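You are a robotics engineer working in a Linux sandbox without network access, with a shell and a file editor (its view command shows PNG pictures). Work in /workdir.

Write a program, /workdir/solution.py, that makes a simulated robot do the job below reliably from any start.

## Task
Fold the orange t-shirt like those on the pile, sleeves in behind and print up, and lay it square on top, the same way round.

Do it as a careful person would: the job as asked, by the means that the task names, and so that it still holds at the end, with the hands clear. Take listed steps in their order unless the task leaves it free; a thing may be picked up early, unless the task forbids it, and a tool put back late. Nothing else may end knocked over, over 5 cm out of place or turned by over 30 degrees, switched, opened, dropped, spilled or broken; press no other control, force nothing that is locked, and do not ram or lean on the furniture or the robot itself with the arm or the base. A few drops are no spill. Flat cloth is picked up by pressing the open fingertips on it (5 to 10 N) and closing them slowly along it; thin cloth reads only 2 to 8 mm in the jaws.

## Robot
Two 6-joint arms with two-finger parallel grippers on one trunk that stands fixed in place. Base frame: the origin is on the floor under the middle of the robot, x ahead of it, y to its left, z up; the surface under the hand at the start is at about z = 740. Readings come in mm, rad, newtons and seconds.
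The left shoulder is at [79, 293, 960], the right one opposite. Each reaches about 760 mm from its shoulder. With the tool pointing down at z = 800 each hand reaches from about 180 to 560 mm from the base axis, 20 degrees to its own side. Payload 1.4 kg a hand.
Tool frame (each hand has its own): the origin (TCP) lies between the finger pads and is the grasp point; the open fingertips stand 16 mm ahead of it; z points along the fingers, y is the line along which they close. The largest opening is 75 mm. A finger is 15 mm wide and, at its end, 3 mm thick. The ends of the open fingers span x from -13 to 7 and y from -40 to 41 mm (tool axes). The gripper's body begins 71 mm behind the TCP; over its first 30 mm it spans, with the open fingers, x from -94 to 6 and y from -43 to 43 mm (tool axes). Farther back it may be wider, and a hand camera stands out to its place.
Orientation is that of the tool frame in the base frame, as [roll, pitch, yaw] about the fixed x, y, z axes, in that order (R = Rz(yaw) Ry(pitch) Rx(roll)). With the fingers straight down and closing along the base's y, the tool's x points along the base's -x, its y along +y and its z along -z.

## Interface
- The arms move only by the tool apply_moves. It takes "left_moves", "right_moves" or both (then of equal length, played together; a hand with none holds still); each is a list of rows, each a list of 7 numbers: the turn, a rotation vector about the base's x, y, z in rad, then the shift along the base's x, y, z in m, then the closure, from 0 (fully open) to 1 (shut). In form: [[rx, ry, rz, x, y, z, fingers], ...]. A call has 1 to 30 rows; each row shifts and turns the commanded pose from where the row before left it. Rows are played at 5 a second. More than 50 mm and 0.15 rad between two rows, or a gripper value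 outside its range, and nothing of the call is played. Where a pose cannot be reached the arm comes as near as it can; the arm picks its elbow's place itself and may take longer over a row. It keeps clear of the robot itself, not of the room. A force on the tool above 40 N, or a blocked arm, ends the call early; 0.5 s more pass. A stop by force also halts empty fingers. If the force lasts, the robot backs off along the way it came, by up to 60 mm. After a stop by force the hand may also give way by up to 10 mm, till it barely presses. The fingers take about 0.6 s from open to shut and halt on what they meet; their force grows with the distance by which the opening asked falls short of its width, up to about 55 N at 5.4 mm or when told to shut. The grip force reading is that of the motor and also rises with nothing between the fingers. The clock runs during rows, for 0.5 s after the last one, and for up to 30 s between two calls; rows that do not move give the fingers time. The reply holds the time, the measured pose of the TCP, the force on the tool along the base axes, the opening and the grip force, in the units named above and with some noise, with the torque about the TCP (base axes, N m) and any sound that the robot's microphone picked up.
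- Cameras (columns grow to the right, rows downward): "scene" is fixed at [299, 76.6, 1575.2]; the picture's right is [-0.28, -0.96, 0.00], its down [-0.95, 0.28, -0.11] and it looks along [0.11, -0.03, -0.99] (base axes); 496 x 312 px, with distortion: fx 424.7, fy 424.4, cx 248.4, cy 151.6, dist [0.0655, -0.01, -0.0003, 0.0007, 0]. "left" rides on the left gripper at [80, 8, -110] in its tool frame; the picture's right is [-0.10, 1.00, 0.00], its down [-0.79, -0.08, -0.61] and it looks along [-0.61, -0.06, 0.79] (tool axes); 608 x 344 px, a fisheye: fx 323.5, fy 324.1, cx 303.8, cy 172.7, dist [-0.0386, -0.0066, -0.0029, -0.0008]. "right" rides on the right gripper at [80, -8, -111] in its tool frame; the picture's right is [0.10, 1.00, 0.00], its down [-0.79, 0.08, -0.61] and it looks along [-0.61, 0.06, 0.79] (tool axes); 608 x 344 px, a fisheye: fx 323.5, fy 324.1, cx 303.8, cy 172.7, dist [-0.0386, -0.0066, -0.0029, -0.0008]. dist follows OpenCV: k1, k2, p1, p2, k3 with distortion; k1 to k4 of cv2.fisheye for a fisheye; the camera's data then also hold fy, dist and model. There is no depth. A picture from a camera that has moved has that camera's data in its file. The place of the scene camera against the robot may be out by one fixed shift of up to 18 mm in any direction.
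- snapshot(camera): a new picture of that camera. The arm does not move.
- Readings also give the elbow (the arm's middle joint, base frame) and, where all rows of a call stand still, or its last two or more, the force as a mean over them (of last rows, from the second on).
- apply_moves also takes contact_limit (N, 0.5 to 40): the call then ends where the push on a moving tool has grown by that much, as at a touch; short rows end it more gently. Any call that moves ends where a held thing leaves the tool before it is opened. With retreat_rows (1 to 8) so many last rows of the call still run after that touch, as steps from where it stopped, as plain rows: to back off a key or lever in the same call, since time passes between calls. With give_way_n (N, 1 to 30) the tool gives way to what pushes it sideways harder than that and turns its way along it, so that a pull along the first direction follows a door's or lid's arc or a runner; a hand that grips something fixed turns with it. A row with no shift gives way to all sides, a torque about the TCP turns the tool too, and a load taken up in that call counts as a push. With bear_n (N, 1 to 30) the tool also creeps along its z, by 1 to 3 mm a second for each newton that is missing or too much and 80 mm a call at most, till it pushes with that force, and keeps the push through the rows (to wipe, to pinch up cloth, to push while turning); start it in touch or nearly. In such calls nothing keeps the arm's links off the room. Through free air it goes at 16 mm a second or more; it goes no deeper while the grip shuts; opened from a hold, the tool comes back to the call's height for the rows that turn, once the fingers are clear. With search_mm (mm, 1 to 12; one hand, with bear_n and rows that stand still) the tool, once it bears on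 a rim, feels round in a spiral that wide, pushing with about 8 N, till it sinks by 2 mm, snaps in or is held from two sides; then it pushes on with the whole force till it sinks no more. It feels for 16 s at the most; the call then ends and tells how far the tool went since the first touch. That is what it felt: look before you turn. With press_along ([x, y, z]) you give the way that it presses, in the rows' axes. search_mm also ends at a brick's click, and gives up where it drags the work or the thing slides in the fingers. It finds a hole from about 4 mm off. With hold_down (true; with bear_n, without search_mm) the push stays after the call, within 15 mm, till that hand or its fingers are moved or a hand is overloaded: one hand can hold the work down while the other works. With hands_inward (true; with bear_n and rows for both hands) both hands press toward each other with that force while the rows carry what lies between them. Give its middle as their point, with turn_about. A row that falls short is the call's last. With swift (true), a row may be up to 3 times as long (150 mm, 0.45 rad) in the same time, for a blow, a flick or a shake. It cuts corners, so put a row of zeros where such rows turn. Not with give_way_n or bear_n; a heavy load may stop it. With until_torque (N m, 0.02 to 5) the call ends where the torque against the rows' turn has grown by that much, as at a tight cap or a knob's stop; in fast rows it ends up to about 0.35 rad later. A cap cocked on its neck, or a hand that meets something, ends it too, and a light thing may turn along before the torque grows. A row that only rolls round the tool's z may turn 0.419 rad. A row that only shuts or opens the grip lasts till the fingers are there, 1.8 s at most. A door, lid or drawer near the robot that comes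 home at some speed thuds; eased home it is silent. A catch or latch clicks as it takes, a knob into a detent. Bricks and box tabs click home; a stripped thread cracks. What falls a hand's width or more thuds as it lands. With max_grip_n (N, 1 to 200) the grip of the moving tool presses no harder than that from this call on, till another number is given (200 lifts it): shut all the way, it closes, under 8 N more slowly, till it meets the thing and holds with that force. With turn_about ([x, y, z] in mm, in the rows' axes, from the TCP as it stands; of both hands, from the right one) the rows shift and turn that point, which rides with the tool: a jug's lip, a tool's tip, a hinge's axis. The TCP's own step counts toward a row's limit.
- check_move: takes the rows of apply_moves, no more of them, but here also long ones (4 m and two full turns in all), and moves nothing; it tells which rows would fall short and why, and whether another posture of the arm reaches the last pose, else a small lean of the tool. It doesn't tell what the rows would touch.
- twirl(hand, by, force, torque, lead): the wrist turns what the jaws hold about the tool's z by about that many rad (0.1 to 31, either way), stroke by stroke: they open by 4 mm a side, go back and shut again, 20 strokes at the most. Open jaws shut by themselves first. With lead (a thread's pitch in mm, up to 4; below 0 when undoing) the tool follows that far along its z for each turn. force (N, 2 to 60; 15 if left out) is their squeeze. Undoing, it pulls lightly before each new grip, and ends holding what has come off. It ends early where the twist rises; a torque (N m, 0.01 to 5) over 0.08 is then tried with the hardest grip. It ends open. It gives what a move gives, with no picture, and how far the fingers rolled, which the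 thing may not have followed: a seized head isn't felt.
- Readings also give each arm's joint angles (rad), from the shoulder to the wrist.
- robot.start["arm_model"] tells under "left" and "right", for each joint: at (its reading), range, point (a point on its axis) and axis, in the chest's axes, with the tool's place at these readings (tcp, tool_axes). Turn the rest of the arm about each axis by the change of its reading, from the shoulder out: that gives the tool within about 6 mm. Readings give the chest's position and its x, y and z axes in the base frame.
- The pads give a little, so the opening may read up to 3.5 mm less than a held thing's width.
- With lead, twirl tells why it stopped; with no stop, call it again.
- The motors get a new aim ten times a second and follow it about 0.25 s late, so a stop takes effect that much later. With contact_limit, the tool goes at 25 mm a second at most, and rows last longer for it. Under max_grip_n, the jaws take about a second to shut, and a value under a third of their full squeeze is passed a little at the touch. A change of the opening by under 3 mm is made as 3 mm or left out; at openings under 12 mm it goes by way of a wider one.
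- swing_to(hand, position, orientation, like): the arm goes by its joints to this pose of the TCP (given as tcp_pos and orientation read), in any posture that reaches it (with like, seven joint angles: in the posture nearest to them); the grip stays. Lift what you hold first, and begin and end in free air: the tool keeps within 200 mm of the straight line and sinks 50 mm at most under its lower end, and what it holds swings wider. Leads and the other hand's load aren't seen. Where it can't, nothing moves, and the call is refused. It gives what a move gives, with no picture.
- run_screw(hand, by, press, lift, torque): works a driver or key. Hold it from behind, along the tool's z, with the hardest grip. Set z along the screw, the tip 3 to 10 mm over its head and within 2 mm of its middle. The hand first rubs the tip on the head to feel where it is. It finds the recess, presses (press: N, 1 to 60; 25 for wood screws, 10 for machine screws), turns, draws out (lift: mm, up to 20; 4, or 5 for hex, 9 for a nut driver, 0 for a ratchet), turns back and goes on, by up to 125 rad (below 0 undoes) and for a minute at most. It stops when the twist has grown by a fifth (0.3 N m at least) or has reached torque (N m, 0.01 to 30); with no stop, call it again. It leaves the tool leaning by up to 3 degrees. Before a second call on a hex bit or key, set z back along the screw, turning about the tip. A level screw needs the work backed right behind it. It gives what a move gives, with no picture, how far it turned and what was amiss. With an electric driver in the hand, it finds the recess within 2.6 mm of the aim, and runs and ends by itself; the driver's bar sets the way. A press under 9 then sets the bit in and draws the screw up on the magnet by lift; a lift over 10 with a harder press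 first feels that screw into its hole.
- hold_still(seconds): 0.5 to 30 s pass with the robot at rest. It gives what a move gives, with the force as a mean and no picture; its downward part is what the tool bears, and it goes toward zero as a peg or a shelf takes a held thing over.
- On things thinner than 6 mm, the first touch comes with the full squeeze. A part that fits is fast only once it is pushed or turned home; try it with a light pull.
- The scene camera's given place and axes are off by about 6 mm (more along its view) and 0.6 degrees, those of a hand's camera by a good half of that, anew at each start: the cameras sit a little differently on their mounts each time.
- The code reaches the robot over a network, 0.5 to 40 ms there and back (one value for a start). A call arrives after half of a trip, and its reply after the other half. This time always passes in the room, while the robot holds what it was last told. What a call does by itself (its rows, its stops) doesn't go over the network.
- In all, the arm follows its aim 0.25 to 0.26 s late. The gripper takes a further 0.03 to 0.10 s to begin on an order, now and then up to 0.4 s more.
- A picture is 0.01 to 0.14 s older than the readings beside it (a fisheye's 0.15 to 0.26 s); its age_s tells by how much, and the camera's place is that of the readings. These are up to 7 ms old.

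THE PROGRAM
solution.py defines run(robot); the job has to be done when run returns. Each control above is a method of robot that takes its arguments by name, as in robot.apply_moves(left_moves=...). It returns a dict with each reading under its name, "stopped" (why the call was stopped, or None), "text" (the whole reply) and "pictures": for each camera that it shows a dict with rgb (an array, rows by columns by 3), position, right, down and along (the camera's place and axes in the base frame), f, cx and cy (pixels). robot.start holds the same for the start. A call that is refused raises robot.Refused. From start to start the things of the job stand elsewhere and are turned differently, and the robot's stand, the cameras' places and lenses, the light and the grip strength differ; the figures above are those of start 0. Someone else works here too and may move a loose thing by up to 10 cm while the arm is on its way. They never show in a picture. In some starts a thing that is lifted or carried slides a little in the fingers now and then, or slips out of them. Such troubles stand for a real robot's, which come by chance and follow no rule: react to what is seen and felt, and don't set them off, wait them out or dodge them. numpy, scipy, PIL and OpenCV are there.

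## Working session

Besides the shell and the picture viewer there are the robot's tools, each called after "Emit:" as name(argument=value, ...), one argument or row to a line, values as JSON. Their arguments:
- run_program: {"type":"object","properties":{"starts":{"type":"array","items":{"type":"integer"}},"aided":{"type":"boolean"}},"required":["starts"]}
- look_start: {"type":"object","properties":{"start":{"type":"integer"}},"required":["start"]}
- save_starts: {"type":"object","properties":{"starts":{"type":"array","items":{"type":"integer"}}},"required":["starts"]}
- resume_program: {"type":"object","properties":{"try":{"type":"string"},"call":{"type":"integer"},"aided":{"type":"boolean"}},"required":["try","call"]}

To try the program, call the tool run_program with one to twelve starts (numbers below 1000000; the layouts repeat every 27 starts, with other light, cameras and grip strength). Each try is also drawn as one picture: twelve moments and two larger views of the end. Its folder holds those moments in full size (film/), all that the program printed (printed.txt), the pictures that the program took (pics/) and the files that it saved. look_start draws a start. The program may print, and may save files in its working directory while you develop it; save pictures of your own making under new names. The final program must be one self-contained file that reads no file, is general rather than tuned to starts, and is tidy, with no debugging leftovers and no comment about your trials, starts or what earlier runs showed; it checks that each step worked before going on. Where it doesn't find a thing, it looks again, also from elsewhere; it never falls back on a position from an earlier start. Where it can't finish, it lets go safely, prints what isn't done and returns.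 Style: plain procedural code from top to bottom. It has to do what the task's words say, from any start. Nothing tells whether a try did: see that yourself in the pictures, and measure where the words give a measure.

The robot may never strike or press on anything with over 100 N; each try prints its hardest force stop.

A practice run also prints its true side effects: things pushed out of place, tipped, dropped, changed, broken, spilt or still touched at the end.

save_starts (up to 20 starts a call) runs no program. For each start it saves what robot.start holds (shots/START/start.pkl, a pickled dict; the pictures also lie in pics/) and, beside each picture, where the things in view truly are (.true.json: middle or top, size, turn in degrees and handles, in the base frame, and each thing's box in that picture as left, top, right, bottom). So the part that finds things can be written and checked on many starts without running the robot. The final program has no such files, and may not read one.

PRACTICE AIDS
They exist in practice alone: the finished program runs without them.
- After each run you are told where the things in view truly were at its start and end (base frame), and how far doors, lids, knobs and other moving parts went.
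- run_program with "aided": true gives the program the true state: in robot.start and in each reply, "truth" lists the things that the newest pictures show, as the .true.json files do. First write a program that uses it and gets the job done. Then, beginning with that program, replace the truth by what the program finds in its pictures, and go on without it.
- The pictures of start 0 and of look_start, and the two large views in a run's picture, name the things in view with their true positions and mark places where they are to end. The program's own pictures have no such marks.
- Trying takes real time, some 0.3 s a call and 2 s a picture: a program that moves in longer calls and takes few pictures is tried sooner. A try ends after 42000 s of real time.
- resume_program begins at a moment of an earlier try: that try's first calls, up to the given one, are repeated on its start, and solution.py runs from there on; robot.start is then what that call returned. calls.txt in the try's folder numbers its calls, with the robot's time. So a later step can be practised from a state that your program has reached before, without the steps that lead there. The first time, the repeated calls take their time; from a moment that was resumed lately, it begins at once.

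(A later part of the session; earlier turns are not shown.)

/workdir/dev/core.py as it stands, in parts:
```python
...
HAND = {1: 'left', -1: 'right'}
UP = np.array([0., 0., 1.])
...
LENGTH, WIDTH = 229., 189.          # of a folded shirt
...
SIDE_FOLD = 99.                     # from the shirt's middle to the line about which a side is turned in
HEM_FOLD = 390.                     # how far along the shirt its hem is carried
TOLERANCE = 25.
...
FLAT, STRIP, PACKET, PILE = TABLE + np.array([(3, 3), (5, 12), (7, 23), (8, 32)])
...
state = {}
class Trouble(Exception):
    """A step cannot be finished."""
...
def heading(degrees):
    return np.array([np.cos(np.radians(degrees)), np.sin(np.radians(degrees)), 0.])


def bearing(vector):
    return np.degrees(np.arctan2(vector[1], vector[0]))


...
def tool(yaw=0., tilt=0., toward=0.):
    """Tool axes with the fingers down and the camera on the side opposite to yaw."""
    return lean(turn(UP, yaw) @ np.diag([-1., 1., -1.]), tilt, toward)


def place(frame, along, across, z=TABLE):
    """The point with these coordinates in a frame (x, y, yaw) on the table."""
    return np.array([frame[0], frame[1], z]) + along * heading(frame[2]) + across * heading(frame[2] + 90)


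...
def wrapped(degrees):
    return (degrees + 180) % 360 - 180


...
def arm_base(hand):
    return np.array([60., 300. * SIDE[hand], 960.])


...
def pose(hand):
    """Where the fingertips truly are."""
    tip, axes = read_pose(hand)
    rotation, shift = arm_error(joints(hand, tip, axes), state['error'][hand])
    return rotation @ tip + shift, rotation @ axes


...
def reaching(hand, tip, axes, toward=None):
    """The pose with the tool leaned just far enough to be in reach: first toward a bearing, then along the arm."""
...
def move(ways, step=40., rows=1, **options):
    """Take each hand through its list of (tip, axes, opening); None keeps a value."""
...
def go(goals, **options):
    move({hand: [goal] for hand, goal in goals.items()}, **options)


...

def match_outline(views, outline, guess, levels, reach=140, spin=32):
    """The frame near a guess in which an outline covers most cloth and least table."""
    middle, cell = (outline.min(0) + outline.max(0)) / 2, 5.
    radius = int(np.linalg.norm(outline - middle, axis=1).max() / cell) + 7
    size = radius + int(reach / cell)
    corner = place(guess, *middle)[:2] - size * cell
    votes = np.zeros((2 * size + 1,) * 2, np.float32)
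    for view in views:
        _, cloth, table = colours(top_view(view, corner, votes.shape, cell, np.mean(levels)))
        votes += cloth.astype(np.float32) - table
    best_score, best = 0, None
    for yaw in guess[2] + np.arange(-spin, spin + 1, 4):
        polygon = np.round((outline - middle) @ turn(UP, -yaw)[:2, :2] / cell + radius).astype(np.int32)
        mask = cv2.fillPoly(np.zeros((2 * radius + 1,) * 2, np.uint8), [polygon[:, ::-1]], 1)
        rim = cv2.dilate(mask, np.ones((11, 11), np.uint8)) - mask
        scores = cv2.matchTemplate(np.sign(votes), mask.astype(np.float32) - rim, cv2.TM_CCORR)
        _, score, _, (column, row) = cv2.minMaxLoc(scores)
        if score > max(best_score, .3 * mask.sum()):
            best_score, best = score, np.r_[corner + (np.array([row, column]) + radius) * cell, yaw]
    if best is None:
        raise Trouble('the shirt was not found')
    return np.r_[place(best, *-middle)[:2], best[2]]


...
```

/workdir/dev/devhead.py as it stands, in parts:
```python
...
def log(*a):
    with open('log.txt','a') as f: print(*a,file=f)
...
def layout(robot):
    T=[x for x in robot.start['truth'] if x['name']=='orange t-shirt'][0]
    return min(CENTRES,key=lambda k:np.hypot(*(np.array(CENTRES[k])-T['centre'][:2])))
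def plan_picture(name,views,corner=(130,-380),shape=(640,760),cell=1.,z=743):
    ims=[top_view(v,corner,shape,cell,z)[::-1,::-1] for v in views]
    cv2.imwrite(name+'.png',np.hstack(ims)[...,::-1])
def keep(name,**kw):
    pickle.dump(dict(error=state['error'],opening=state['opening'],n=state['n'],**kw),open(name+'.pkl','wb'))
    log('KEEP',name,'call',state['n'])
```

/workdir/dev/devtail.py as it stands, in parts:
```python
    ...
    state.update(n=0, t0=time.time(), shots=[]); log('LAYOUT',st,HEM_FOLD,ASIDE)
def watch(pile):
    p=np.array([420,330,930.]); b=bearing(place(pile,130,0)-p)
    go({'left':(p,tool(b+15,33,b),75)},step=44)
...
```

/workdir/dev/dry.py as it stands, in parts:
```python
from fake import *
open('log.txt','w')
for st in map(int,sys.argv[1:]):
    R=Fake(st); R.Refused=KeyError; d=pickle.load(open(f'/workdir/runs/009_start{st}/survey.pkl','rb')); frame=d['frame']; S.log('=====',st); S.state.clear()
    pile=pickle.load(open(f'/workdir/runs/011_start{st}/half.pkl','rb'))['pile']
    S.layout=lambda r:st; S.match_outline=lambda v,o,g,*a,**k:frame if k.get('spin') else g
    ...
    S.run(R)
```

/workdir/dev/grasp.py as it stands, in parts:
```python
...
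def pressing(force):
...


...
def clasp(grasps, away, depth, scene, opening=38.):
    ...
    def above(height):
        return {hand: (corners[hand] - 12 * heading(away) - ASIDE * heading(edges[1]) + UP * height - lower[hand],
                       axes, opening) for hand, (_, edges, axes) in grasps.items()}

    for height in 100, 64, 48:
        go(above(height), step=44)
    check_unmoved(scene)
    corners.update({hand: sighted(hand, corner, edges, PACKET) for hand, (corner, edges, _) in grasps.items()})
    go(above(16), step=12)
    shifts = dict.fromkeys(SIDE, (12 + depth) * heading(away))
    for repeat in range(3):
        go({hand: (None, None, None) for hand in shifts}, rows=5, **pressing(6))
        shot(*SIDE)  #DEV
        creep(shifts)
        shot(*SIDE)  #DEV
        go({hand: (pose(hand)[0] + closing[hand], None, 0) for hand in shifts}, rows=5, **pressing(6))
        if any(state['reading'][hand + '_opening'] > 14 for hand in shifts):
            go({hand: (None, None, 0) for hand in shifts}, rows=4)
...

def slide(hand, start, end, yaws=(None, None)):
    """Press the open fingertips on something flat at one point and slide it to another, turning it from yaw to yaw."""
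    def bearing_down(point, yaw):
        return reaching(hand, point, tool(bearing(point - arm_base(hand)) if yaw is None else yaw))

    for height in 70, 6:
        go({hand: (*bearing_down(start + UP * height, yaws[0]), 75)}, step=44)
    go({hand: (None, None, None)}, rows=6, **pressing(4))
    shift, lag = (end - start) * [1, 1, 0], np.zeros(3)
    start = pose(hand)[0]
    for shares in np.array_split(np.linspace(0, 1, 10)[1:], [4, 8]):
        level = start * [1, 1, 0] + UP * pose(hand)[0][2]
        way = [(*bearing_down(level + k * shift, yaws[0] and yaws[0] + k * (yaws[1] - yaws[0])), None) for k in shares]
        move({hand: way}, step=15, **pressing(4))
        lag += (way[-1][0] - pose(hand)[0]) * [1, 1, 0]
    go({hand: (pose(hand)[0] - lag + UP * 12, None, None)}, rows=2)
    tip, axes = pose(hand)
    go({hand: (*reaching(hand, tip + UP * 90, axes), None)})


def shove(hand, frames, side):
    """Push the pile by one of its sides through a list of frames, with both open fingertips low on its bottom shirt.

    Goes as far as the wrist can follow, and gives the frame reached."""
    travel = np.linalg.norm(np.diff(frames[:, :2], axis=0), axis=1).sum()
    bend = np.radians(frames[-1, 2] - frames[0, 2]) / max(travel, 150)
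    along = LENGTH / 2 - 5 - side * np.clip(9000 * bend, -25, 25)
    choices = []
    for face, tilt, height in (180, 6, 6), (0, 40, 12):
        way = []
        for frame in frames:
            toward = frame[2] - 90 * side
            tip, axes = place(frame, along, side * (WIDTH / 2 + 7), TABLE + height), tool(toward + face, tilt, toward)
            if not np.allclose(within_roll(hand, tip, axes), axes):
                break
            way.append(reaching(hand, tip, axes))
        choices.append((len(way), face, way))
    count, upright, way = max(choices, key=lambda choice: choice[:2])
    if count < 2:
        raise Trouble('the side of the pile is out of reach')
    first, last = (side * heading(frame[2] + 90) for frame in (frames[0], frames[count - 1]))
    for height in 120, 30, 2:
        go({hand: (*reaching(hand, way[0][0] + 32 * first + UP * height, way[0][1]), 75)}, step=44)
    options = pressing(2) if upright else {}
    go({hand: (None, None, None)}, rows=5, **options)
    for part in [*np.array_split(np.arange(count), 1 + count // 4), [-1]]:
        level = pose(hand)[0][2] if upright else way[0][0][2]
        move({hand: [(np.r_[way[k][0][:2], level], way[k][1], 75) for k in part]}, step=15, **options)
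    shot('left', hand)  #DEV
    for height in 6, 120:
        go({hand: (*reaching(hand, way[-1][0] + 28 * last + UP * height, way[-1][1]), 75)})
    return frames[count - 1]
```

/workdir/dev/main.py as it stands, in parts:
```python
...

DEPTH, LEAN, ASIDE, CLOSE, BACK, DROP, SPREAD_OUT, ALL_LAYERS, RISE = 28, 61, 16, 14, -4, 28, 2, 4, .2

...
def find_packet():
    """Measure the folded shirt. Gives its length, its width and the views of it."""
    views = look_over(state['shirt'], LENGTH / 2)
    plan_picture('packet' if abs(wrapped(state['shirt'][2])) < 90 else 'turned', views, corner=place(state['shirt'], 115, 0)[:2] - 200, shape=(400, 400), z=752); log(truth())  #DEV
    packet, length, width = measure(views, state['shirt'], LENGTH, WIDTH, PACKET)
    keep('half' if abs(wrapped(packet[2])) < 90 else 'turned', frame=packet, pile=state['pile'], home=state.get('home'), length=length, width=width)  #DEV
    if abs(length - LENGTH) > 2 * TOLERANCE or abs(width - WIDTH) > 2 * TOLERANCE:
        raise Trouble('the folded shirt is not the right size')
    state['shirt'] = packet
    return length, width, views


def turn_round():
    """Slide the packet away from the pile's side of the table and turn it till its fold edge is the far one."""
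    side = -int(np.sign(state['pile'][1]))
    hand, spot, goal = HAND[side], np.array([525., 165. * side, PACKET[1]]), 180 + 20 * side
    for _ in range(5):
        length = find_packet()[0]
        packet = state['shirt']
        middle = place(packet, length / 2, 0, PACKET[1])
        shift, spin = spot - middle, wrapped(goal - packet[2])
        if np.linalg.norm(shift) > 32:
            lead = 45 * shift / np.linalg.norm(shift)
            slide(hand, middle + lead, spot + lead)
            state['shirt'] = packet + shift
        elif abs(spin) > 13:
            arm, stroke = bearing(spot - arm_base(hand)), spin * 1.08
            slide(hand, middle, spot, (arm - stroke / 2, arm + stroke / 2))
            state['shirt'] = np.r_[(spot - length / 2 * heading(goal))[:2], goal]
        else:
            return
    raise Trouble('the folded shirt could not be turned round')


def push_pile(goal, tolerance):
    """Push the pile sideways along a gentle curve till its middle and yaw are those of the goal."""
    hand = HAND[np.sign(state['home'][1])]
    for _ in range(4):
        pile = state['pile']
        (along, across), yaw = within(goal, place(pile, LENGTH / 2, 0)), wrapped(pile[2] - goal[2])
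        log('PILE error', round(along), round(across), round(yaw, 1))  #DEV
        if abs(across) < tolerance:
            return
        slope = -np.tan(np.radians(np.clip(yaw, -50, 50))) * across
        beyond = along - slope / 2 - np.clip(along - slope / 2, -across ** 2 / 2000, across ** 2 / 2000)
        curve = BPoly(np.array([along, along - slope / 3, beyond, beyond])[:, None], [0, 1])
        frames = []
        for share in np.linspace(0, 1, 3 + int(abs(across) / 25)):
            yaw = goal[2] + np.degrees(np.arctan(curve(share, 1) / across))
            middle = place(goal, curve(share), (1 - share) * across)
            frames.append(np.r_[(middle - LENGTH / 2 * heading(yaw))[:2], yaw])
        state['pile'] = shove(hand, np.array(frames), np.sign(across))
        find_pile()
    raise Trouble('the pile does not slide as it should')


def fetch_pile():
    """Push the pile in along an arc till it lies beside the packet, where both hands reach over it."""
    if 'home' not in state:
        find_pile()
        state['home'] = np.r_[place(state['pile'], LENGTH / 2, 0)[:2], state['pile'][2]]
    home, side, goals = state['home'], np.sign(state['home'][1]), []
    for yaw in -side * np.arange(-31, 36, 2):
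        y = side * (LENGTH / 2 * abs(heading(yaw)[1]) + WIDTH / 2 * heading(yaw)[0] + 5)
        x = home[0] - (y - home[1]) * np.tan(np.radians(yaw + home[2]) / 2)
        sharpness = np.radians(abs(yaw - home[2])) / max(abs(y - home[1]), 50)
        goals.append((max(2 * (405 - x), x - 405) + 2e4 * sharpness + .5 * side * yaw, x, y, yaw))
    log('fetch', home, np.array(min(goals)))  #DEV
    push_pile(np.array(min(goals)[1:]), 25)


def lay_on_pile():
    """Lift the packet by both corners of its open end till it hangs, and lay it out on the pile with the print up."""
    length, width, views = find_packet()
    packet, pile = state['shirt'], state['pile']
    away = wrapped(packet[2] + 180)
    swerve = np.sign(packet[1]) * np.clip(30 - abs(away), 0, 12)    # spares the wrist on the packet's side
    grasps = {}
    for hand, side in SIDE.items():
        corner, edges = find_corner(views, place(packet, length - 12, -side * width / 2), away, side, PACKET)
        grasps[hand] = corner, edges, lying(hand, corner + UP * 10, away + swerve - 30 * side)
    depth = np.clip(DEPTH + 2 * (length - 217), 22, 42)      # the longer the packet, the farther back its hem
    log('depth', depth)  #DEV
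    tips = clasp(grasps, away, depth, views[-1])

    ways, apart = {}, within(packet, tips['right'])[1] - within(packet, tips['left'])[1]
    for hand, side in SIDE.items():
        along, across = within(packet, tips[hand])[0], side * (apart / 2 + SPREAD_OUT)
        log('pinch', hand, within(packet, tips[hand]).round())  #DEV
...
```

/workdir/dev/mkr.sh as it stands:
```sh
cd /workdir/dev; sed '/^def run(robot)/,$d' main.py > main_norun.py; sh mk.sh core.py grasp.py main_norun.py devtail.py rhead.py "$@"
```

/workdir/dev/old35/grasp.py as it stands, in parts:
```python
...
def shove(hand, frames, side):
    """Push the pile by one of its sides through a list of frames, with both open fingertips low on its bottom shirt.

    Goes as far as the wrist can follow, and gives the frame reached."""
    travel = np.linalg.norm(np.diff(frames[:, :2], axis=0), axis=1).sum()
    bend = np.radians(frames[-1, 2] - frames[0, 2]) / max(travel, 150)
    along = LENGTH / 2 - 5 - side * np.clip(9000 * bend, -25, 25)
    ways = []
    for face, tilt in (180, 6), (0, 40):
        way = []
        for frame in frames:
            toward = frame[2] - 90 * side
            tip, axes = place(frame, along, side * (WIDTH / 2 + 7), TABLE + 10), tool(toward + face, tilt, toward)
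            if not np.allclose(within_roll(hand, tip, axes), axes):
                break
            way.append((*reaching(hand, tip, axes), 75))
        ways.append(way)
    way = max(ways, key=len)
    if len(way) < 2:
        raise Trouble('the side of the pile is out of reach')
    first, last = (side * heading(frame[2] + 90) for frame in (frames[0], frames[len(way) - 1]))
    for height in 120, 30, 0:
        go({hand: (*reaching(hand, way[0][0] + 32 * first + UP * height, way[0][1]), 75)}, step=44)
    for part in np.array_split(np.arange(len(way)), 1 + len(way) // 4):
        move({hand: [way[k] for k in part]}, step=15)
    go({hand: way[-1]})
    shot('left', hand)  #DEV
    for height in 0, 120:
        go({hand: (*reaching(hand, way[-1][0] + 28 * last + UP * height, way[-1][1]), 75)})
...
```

```bash
cd /workdir/dev; mkdir -p old36; cp core.py grasp.py main.py devtail.py old36/
python3 - <<'E'
import re
g=open('grasp.py').read()
a=g.index('def slide(hand'); b=g.index('def shove(')
g=g[:a]+'''def slide(hand, start, end, spin):
    """Press the open fingertips on something flat at one point and slide it to another, turning it on the way."""
    first, last = (point - arm_base(hand) for point in (start, end))
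    farther = np.linalg.norm(last) - np.linalg.norm(first)
    roll = (bearing(last) - bearing(first) - spin) * np.clip(.5 + farther / 200, .1, .9)    # least where the arm is long
    yaw = bearing(first) + np.clip(roll, -103, 103)

    def bearing_down(point, share):
        facing = yaw + share * spin
        return reaching(hand, point, tool(facing), facing if heading(facing) @ (point - arm_base(hand)) > 0 else None)

    for height in 70, 6:
        go({hand: (*bearing_down(start + UP * height, 0), 75)}, step=44)
    go({hand: (None, None, None)}, rows=6, **pressing(4))
    shift, lag = (end - start) * [1, 1, 0], np.zeros(3)
    start = pose(hand)[0]
    for shares in np.array_split(np.linspace(0, 1, 10)[1:], [4, 8]):
        level = start * [1, 1, 0] + UP * pose(hand)[0][2]
        way = [(*bearing_down(level + share * shift, share), None) for share in shares]
        move({hand: way}, step=15, **pressing(4))
        lag += (way[-1][0] - pose(hand)[0]) * [1, 1, 0]
    go({hand: (pose(hand)[0] - lag + UP * 12, None, None)}, rows=2)
    tip, axes = pose(hand)
    move({hand: [(*reaching(hand, tip + UP * 50, axes), None),
                 (*reaching(hand, tip + UP * 110 - 50 * heading(bearing(last)), axes), None)]})


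'''+g[b:]
g=g.replace("(180, 6, 6), (0, 40, 12)","(180, 6, 8), (0, 40, 12)")
g=g.replace('''        choices.append((len(way), face, way))
    count, upright, way = max(choices, key=lambda choice: choice[:2])
    if count < 2:''','''        ways.append(way)
    way = max(ways, key=len)
    if len(way) < 2:''').replace("    choices = []\n","    ways = []\n")
g=g.replace("frames[count - 1]","frames[len(way) - 1]")
g=g.replace('''    options = pressing(2) if upright else {}
    go({hand: (None, None, None)}, rows=5, **options)
    for part in [*np.array_split(np.arange(count), 1 + count // 4), [-1]]:
        level = pose(hand)[0][2] if upright else way[0][0][2]
        move({hand: [(np.r_[way[k][0][:2], level], way[k][1], 75) for k in part]}, step=15, **options)
''','''    for part in [*np.array_split(np.arange(len(way)), 1 + len(way) // 3), [-1]]:
        sag = max(0, way[0][0][2] - pose(hand)[0][2]) / 2      # made up by half only, lest the fingers ride up
        move({hand: [(way[k][0] - UP * sag, way[k][1], 75) for k in part]}, step=15)
''')
g=g.replace("corners[hand] - 12 * heading(away)","corners[hand] - 18 * heading(away)").replace("(12 + depth) * heading(away)","(18 + depth) * heading(away)")
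open('grasp.py','w').write(g)
m=open('main.py').read()
a=m.index('def turn_round'); b=m.index('def push_pile')
m=m[:a]+'''def turn_round():
    """Turn the packet till its fold edge is the far one, and slide it away from the pile's side of the table."""
    side = -int(np.sign(state['pile'][1]))
    for _ in range(6):
        length = find_packet()[0]
        packet = state['shirt']
        middle = place(packet, length / 2, 0, PACKET[1])
        spot, spin = np.array([580., 240. * side, PACKET[1]]), wrapped(180 + 12 * side - packet[2])
        log('TURN', (spot - middle).round(), round(spin))  #DEV
        if np.linalg.norm(spot - middle) < 28 and abs(spin) < 12:
            return
        if abs(spin) > 105:     # more than one roll of the wrist: the first half ends near the arm, where it turns freely
            spot[:2], spin = (470, 170 * side), spin / 2
        slide(HAND[side], middle, spot, 1.1 * spin)
        state['shirt'] = np.r_[(spot - length / 2 * heading(packet[2] + spin))[:2], packet[2] + spin]
    raise Trouble('the folded shirt could not be turned round')


'''+m[b:]
m=m.replace('''    home, side, goals = state['home'], np.sign(state['home'][1]), []
''','''    home, side, goals = state['home'], np.sign(state['home'][1]), []
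    clear = max(5, 25 + side * place(state['shirt'], LENGTH + 125, -side * (WIDTH / 2 + 63))[1])    # room for a gripper
''').replace("WIDTH / 2 * heading(yaw)[0] + 5)","WIDTH / 2 * heading(yaw)[0] + clear)")
m=m.replace("log('fetch', home,","log('fetch', clear, home,")
m=m.replace("    swerve = np.sign(packet[1]) * np.clip(30 - abs(away), 0, 12)    # spares the wrist on the packet's side\n","")
m=m.replace("away + swerve - 30 * side","away - 28 * side")
m=m.replace("28, 61, 16, 14, -4, 28, 2, 4, .2","26, 59, 12, 14, -1, 28, 2, 3.5, .2")
m=m.replace("plan_picture('packet' if abs(wrapped(state['shirt'][2])) < 90 else 'turned'","plan_picture('packet' if abs(wrapped(state['shirt'][2])) < 45 else 'turned' if abs(wrapped(state['shirt'][2])) > 150 else 'halfway'")
m=m.replace("keep('half' if abs(wrapped(packet[2])) < 90 else 'turned'","keep('half' if abs(wrapped(packet[2])) < 45 else 'turned' if abs(wrapped(packet[2])) > 150 else 'halfway'")
open('main.py','w').write(m)
c=open('core.py').read()
c=c.replace("reach=140, spin=32","reach=140, spin=40").replace("HEM_FOLD = 390.","HEM_FOLD = 374.")
open('core.py','w').write(c)
d=open('devtail.py').read()
a=d.index('    global'); b=d.index('def watch')
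d=d[:a]+'''    global LEAN, ASIDE
    st=layout(robot); LEAN,ASIDE={0:(58,11),4:(58,15),9:(60,11),1:(60,15),7:(60,11),13:(60,15),3:(58,11),6:(60,15),11:(60,11),8:(58,15),10:(58,11),12:(58,15)}[st]
    state.update(n=0, t0=time.time(), shots=[]); log('LAYOUT',st,LEAN,ASIDE)
'''+d[b:]
open('devtail.py','w').write(d)
E
sh mk.sh core.py grasp.py main.py devtail.py rhead.py; cat fake.py; time python3 dry.py 0 1 3 4 6 7 8 9 10 11 12 13 2>&1 | tail -20; grep -E "=====|\?\?|TROUBLE|fetch|TURN" /workdir/tmp/dry/log.txt | cut -c1-200 | head -120
```

```text
# dry run with a kinematic stand-in robot: catches code errors, prints poses
import sys,pickle,importlib.util,os,numpy as np
os.makedirs('/workdir/tmp/dry',exist_ok=True); os.chdir('/workdir/tmp/dry')
sp=importlib.util.spec_from_file_location('S','/workdir/solution.py'); S=importlib.util.module_from_spec(sp); sp.loader.exec_module(S)
from scipy.spatial.transform import Rotation as Rot
class Fake:
    def __init__(s,st):
        s.start=pickle.load(open(f'/workdir/shots/{st}/start.pkl','rb')); s.r={k:v for k,v in s.start.items() if k!='pictures'}; s.r['text']=''; s.r['stopped']=None; s.rows=0
    def apply_moves(s,**kw):
        for h in ('left','right'):
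            for row in kw.get(h+'_moves',[]):
                assert np.linalg.norm(row[:3])<=.15 and np.linalg.norm(row[3:6])<=.05,row
                s.r[h+'_tcp_pos']=np.array(s.r[h+'_tcp_pos'])+1000*np.array(row[3:6])
                s.r[h+'_orientation']=(Rot.from_rotvec(row[:3])*Rot.from_euler('xyz',s.r[h+'_orientation'])).as_euler('xyz')
                s.r[h+'_opening']=max(3,round(75*(1-row[6])))
                tip,ax=S.read_pose(h) if S.state['reading'] is s.r else (None,None)
                if tip is not None:
                    P,A=S.joints(h,tip,ax); q6=np.degrees(np.arccos(np.clip(-ax[:,0]@A[4],-1,1))); span=np.linalg.norm(P[3]-P[1])
                    if q6>116 or span>503 or tip[0]<200: S.log('   ?? limit',h,tip.round(),'q6',round(q6),'span',round(span))
            if 'bear_n' in kw and h+'_moves' in kw: s.r[h+'_tcp_pos'][2]+=745-S.read_pose(h)[0][2]
        s.r['clock']+=.2*max(len(v) for k,v in kw.items() if k.endswith('moves'))+.5
        return s.r
    def hold_still(s,**kw): return s.r
    def snapshot(s,camera):
        p=dict(s.start['pictures'][camera]); p['rgb']=np.zeros_like(p['rgb']); return {'pictures':{camera:p}}
The shirt lies folded on the pile.
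The shirt lies folded on the pile.
The shirt lies folded on the pile.
The shirt lies folded on the pile.
The shirt lies folded on the pile.
The shirt lies folded on the pile.
The shirt lies folded on the pile.
The shirt lies folded on the pile.
The shirt lies folded on the pile.
The shirt lies folded on the pile.
The shirt lies folded on the pile.
The shirt lies folded on the pile.
===== 0
TURN [ 30. 242.   0.] -173
TURN [110.  70.   0.] -86
TURN [0. 0. 0.] 0
fetch 5 [ 450.2 -441.2   -0.5] [  11.3  404.9 -128.8   17. ]
===== 1
TURN [ 34. 253.   0.] -169
TURN [110.  70.   0.] -84
TURN [0. 0. 0.] 0
fetch 5 [ 454.4 -393.8    7. ] [   2.9  406.7 -122.8   13. ]
===== 3
TURN [ 28. 293.   0.] -160
TURN [110.  70.   0.] -80
TURN [0. 0. 0.] 0
fetch 5 [ 441.8 -459.6  -12.5] [  30.   406.7 -139.    25. ]
===== 4
TURN [ 44. 181.   0.] -166
TURN [110.  70.   0.] -83
TURN [0. 0. 0.] 0
fetch 5 [ 329.8 -305.7  -25. ] [  15.   407.4 -139.   -25. ]
===== 6
TURN [ 28. 188.   0.] -176
TURN [110.  70.   0.] -88
TURN [0. 0. 0.] 0
fetch 5 [ 399.2 -478.5   31.4] [  94.8  398.  -145.   -31. ]
===== 7
TURN [ 29. 227.   0.] -161
TURN [110.  70.   0.] -81
TURN [0. 0. 0.] 0
fetch 5 [ 415.3 -406.2  -10.9] [  24.9  405.2 -125.9   15. ]
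===== 8
TURN [ 42. 207.   0.] -159
TURN [110.  70.   0.] -79
TURN [0. 0. 0.] 0
fetch 5 [ 343.3 -430.3   18.9] [ 139.3  373.6 -145.   -31. ]
===== 9
TURN [ 22. 212.   0.] 175
TURN [110.  70.   0.] 88
TURN [0. 0. 0.] 0
fetch 5 [ 426.3 -420.2   17.4] [  37.1  403.9 -116.2   -9. ]
===== 10
TURN [ 23. 212.   0.] 176
TURN [110.  70.   0.] 88
TURN [ 0. -0.  0.] 0
fetch 5 [ 441.5 -451.3   -7.3] [  22.9  408.7 -131.6   19. ]
===== 11
TURN [ 36. 126.   0.] -158
TURN [110.  70.   0.] -79
TURN [0. 0. 0.] 0
fetch 5 [ 455.1 -360.3  -14.3] [  75.   416.4 -148.1   35. ]
===== 12
TURN [ 23. 210.   0.] -156
TURN [110.  70.   0.] -78
TURN [0. 0. 0.] 0
fetch 5 [ 501.8 -378.6   -6.4] [  83.1  443.  -148.1   35. ]
===== 13
   ?? limit left [196. -55. 836.] q6 84 span 352
   ?? limit left [189. -96. 828.] q6 90 span 372
   ?? limit left [189. -96. 794.] q6 90 span 365
   ?? limit left [189. -96. 778.] q6 90 span 363
   ?? limit left [189. -96. 752.] q6 90 span 361
   ?? limit left [189. -96. 752.] q6 90 span 361
   ?? limit left [189. -96. 752.] q6 90 span 361
   ?? limit left [189. -96. 752.] q6 90 span 361
   ?? limit left [189. -96. 752.] q6 90 span 361
   ?? limit left [189. -96. 752.] q6 90 span 361
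   ?? limit left [ 192. -100.  745.] q6 90 span 365
   ?? limit left [ 194. -103.  745.] q6 90 span 369
   ?? limit left [ 196. -107.  745.] q6 90 span 374
   ?? limit left [ 199. -110.  745.] q6 90 span 378
TURN [ 51. 345.   0.] 178
TURN [110.  70.   0.] 89
TURN [ 0. -0.  0.] 0
fetch 5 [ 377.9 -515.4    8.6] [  32.9  406.3 -128.8  -17. ]
real	1m28.298s
user	1m16.450s
sys	0m0.988s
```

Emit:
run_program(
  starts=[243,244,246,247,249,250,251,252,253,254,255,256],
  aided=true,
)

```text
start 243: the program ran to its end; ended at 287 s after 230 calls; force stops 1, the hardest at 40 N; side effects: none; picture: runs/037_start243/film.png
truly, at the start (base frame, mm): orange t-shirt middle [529.0, -1.0, 742.0], its own corners (two of the hem, then the upper outer ends) [[313.0, -188.0, 742.0], [284.0, 144.0, 742.0], [621.0, 260.0, 743.0], [666.0, -242.0, 743.0]], the middle of its top edge [731.0, 17.0, 742.0], 100% lying open
truly, at the end (base frame, mm): orange t-shirt middle [460.0, -449.0, 794.0], its own corners (two of the hem, then the upper outer ends) [[557.0, -376.0, 788.0], [559.0, -503.0, 790.0], [461.0, -437.0, 786.0], [465.0, -473.0, 791.0]], the middle of its top edge [564.0, -441.0, 791.0], 27% lying open; folded orange t-shirt middle [463.0, -434.0, 771.0], turned -92.0 degrees; folded orange t-shirt middle [473.0, -431.0, 750.0], turned -90.0 degrees
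The shirt lies folded on the pile.

start 244: the program ran to its end; ended at 283 s after 235 calls; force stops 0; side effects: none; picture: runs/037_start244/film.png
truly, at the start (base frame, mm): orange t-shirt middle [456.0, -15.0, 742.0], its own corners (two of the hem, then the upper outer ends) [[227.0, -185.0, 742.0], [222.0, 148.0, 742.0], [567.0, 239.0, 743.0], [575.0, -265.0, 743.0]], the middle of its top edge [659.0, -12.0, 742.0], 100% lying open; folded orange t-shirt middle [452.0, -388.0, 771.0], turned -83.0 degrees; folded orange t-shirt middle [464.0, -379.0, 750.0], turned -86.0 degrees
truly, at the end (base frame, mm): orange t-shirt middle [428.0, -398.0, 797.0], its own corners (two of the hem, then the upper outer ends) [[517.0, -311.0, 789.0], [533.0, -471.0, 789.0], [439.0, -366.0, 786.0], [446.0, -429.0, 791.0]], the middle of its top edge [533.0, -384.0, 788.0], 27% lying open; folded orange t-shirt middle [449.0, -391.0, 771.0], turned -84.0 degrees; folded orange t-shirt middle [461.0, -387.0, 750.0], turned -86.0 degrees
The shirt lies folded on the pile.

start 246: the program ran to its end; ended at 290 s after 240 calls; force stops 1, the hardest at 42 N; side effects: none; picture: runs/037_start246/film.png
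truly, at the start (base frame, mm): orange t-shirt middle [475.0, -42.0, 742.0], its own corners (two of the hem, then the upper outer ends) [[223.0, -175.0, 742.0], [268.0, 155.0, 742.0], [623.0, 193.0, 743.0], [554.0, -307.0, 743.0]], the middle of its top edge [676.0, -69.0, 742.0], 100% lying open; folded orange t-shirt middle [448.0, -455.0, 771.0], turned -102.0 degrees; folded orange t-shirt middle [458.0, -456.0, 750.0], turned -105.0 degrees
truly, at the end (base frame, mm): orange t-shirt middle [421.0, -458.0, 794.0], its own corners (two of the hem, then the upper outer ends) [[519.0, -434.0, 785.0], [497.0, -538.0, 788.0], [454.0, -446.0, 786.0], [418.0, -495.0, 790.0]], the middle of its top edge [532.0, -497.0, 783.0], 30% lying open; folded orange t-shirt middle [436.0, -452.0, 771.0], turned -102.0 degrees; folded orange t-shirt middle [445.0, -458.0, 750.0], turned -104.0 degrees
The shirt lies folded on the pile.

start 247: the program ran to its end; ended at 277 s after 220 calls; force stops 0; side effects: none; picture: runs/037_start247/film.png
truly, at the start (base frame, mm): orange t-shirt middle [440.0, 63.0, 742.0], its own corners (two of the hem, then the upper outer ends) [[203.0, -96.0, 742.0], [214.0, 237.0, 742.0], [563.0, 312.0, 743.0], [547.0, -193.0, 743.0]], the middle of its top edge [643.0, 57.0, 742.0], 100% lying open; folded orange t-shirt middle [333.0, -307.0, 771.0], turned -114.0 degrees; folded orange t-shirt middle [342.0, -303.0, 750.0], turned -117.0 degrees
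truly, at the end (base frame, mm): orange t-shirt middle [333.0, -295.0, 793.0], its own corners (two of the hem, then the upper outer ends) [[459.0, -269.0, 790.0], [381.0, -418.0, 793.0], [377.0, -291.0, 787.0], [331.0, -309.0, 791.0]], the middle of its top edge [427.0, -342.0, 790.0], 30% lying open; folded orange t-shirt middle [335.0, -301.0, 771.0], turned -121.0 degrees
The shirt lies folded on the pile.

start 249: the program ran to its end; ended at 319 s after 257 calls; force stops 1, the hardest at 40 N; side effects: none; picture: runs/037_start249/film.png
truly, at the start (base frame, mm): orange t-shirt middle [473.0, 43.0, 742.0], its own corners (two of the hem, then the upper outer ends) [[268.0, -156.0, 742.0], [220.0, 174.0, 742.0], [550.0, 309.0, 743.0], [624.0, -190.0, 743.0]], the middle of its top edge [674.0, 73.0, 742.0], 100% lying open; folded orange t-shirt middle [395.0, -462.0, 771.0], turned -58.0 degrees; folded orange t-shirt middle [401.0, -457.0, 750.0], turned -61.0 degrees
truly, at the end (base frame, mm): orange t-shirt middle [416.0, -463.0, 794.0], its own corners (two of the hem, then the upper outer ends) [[451.0, -361.0, 788.0], [527.0, -466.0, 788.0], [430.0, -410.0, 787.0], [441.0, -471.0, 790.0]], the middle of its top edge [503.0, -396.0, 783.0], 27% lying open; folded orange t-shirt middle [433.0, -446.0, 771.0], turned -65.0 degrees; folded orange t-shirt middle [429.0, -450.0, 750.0], turned -63.0 degrees
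The shirt lies folded on the pile.

start 250: the program ran to its end; ended at 281 s after 224 calls; force stops 1, the hardest at 40 N; side effects: none; picture: runs/037_start250/film.png
truly, at the start (base frame, mm): orange t-shirt middle [524.0, 19.0, 742.0], its own corners (two of the hem, then the upper outer ends) [[275.0, -120.0, 742.0], [313.0, 211.0, 742.0], [667.0, 257.0, 743.0], [610.0, -244.0, 743.0]], the middle of its top edge [726.0, -4.0, 742.0], 100% lying open; folded orange t-shirt middle [420.0, -399.0, 771.0], turned -101.0 degrees; folded orange t-shirt middle [430.0, -401.0, 750.0], turned -103.0 degrees
truly, at the end (base frame, mm): orange t-shirt middle [398.0, -413.0, 794.0], its own corners (two of the hem, then the upper outer ends) [[487.0, -363.0, 788.0], [457.0, -501.0, 786.0], [440.0, -394.0, 787.0], [418.0, -457.0, 792.0]], the middle of its top edge [511.0, -428.0, 783.0], 28% lying open; folded orange t-shirt middle [411.0, -398.0, 771.0], turned -102.0 degrees; folded orange t-shirt middle [420.0, -406.0, 750.0], turned -103.0 degrees
The shirt lies folded on the pile.

start 251: the program ran to its end; ended at 209 s after 146 calls; force stops 3, the hardest at 40 N; side effects: stall pile was pushed out of place; picture: runs/037_start251/film.png
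truly, at the start (base frame, mm): orange t-shirt middle [449.0, 44.0, 742.0], its own corners (two of the hem, then the upper outer ends) [[194.0, -84.0, 742.0], [246.0, 245.0, 742.0], [602.0, 275.0, 743.0], [523.0, -223.0, 743.0]], the middle of its top edge [649.0, 12.0, 742.0], 100% lying open; folded orange t-shirt middle [354.0, -437.0, 771.0], turned -69.0 degrees; folded orange t-shirt middle [362.0, -428.0, 750.0], turned -72.0 degrees
truly, at the end (base frame, mm): orange t-shirt middle [595.0, 249.0, 752.0], its own corners (two of the hem, then the upper outer ends) [[483.0, 287.0, 753.0], [525.0, 157.0, 766.0], [559.0, 281.0, 752.0], [570.0, 225.0, 754.0]], the middle of its top edge [481.0, 224.0, 742.0], 29% lying open; folded orange t-shirt middle [354.0, -214.0, 771.0], turned -112.0 degrees; folded orange t-shirt middle [358.0, -216.0, 750.0], turned -113.0 degrees
Trouble in drawing the pile near: a move was stopped (stopped in row 3 (right hand): the force on the tool passed its limit at 40 N (the readings are from after the stop); the commanded pose is now the measured one)
Trouble in drawing the pile near: a move was stopped (stopped in row 6 (right hand): the force on the tool passed its limit at 40 N (the readings are from after the stop); the commanded pose is now the measured one)
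Trouble in drawing the pile near: a move was stopped (stopped in row 3 (right hand): the force on the tool passed its limit at 40 N (the readings are from after the stop); the commanded pose is now the measured one)
Not done: drawing the pile near, laying the shirt on the pile, putting the pile back, leaving the shirt square on the pile

start 252: the program ran to its end; ended at 271 s after 211 calls; force stops 0; side effects: none; picture: runs/037_start252/film.png
truly, at the start (base frame, mm): orange t-shirt middle [486.0, 3.0, 742.0], its own corners (two of the hem, then the upper outer ends) [[311.0, -223.0, 742.0], [217.0, 97.0, 742.0], [524.0, 277.0, 743.0], [668.0, -207.0, 743.0]], the middle of its top edge [680.0, 60.0, 742.0], 100% lying open; folded orange t-shirt middle [433.0, -415.0, 771.0], turned -73.0 degrees; folded orange t-shirt middle [442.0, -404.0, 750.0], turned -76.0 degrees
truly, at the end (base frame, mm): orange t-shirt middle [415.0, -422.0, 793.0], its own corners (two of the hem, then the upper outer ends) [[487.0, -324.0, 789.0], [531.0, -456.0, 788.0], [431.0, -382.0, 787.0], [440.0, -441.0, 791.0]], the middle of its top edge [517.0, -391.0, 791.0], 29% lying open; folded orange t-shirt middle [428.0, -423.0, 771.0], turned -77.0 degrees; folded orange t-shirt middle [436.0, -415.0, 750.0], turned -75.0 degrees
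The shirt lies folded on the pile.

start 253: the program ran to its end; ended at 283 s after 239 calls; force stops 0; side effects: none; picture: runs/037_start253/film.png
truly, at the start (base frame, mm): orange t-shirt middle [513.0, 11.0, 742.0], its own corners (two of the hem, then the upper outer ends) [[337.0, -213.0, 742.0], [244.0, 107.0, 742.0], [553.0, 285.0, 743.0], [693.0, -200.0, 743.0]], the middle of its top edge [708.0, 67.0, 742.0], 100% lying open; folded orange t-shirt middle [451.0, -448.0, 771.0], turned -98.0 degrees; folded orange t-shirt middle [461.0, -451.0, 750.0], turned -101.0 degrees
truly, at the end (base frame, mm): orange t-shirt middle [418.0, -456.0, 792.0], its own corners (two of the hem, then the upper outer ends) [[518.0, -386.0, 788.0], [507.0, -553.0, 786.0], [454.0, -434.0, 787.0], [424.0, -463.0, 790.0]], the middle of its top edge [525.0, -462.0, 790.0], 29% lying open; folded orange t-shirt middle [434.0, -439.0, 771.0], turned -100.0 degrees; folded orange t-shirt middle [444.0, -453.0, 750.0], turned -100.0 degrees
The shirt lies folded on the pile.

start 254: the program ran to its end; ended at 279 s after 209 calls; force stops 0; side effects: none; picture: runs/037_start254/film.png
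truly, at the start (base frame, mm): orange t-shirt middle [453.0, 130.0, 742.0], its own corners (two of the hem, then the upper outer ends) [[197.0, 4.0, 742.0], [252.0, 333.0, 742.0], [608.0, 360.0, 743.0], [524.0, -138.0, 743.0]], the middle of its top edge [653.0, 96.0, 742.0], 100% lying open; folded orange t-shirt middle [461.0, -357.0, 771.0], turned -104.0 degrees; folded orange t-shirt middle [470.0, -357.0, 750.0], turned -107.0 degrees
truly, at the end (base frame, mm): orange t-shirt middle [437.0, -362.0, 793.0], its own corners (two of the hem, then the upper outer ends) [[553.0, -304.0, 788.0], [513.0, -450.0, 794.0], [465.0, -330.0, 786.0], [432.0, -398.0, 791.0]], the middle of its top edge [545.0, -371.0, 789.0], 28% lying open; folded orange t-shirt middle [467.0, -358.0, 771.0], turned -108.0 degrees; folded orange t-shirt middle [470.0, -362.0, 750.0], turned -106.0 degrees
The shirt lies folded on the pile.

start 255: the program ran to its end; ended at 284 s after 225 calls; force stops 0; side effects: none; picture: runs/037_start255/film.png
truly, at the start (base frame, mm): orange t-shirt middle [496.0, 42.0, 742.0], its own corners (two of the hem, then the upper outer ends) [[236.0, -74.0, 742.0], [303.0, 252.0, 742.0], [659.0, 266.0, 743.0], [557.0, -228.0, 743.0]], the middle of its top edge [695.0, 1.0, 742.0], 100% lying open; folded orange t-shirt middle [501.0, -375.0, 771.0], turned -96.0 degrees; folded orange t-shirt middle [511.0, -378.0, 750.0], turned -99.0 degrees
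truly, at the end (base frame, mm): orange t-shirt middle [465.0, -385.0, 799.0], its own corners (two of the hem, then the upper outer ends) [[563.0, -333.0, 791.0], [530.0, -476.0, 787.0], [502.0, -360.0, 788.0], [483.0, -418.0, 791.0]], the middle of its top edge [574.0, -396.0, 783.0], 26% lying open; folded orange t-shirt middle [489.0, -375.0, 771.0], turned -97.0 degrees; folded orange t-shirt middle [499.0, -383.0, 750.0], turned -99.0 degrees
The shirt lies folded on the pile.

start 256: the program ran to its end; ended at 281 s after 212 calls; force stops 0; side effects: none; picture: runs/037_start256/film.png
truly, at the start (base frame, mm): orange t-shirt middle [438.0, -129.0, 742.0], its own corners (two of the hem, then the upper outer ends) [[251.0, -344.0, 742.0], [175.0, -19.0, 742.0], [492.0, 143.0, 743.0], [607.0, -348.0, 743.0]], the middle of its top edge [635.0, -82.0, 742.0], 100% lying open; folded orange t-shirt middle [382.0, -509.0, 771.0], turned -82.0 degrees; folded orange t-shirt middle [394.0, -499.0, 750.0], turned -85.0 degrees
truly, at the end (base frame, mm): orange t-shirt middle [370.0, -525.0, 794.0], its own corners (two of the hem, then the upper outer ends) [[455.0, -429.0, 788.0], [489.0, -588.0, 789.0], [388.0, -475.0, 787.0], [372.0, -547.0, 790.0]], the middle of its top edge [471.0, -497.0, 789.0], 28% lying open; folded orange t-shirt middle [389.0, -511.0, 771.0], turned -85.0 degrees; folded orange t-shirt middle [398.0, -507.0, 750.0], turned -85.0 degrees
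The shirt lies folded on the pile.
```

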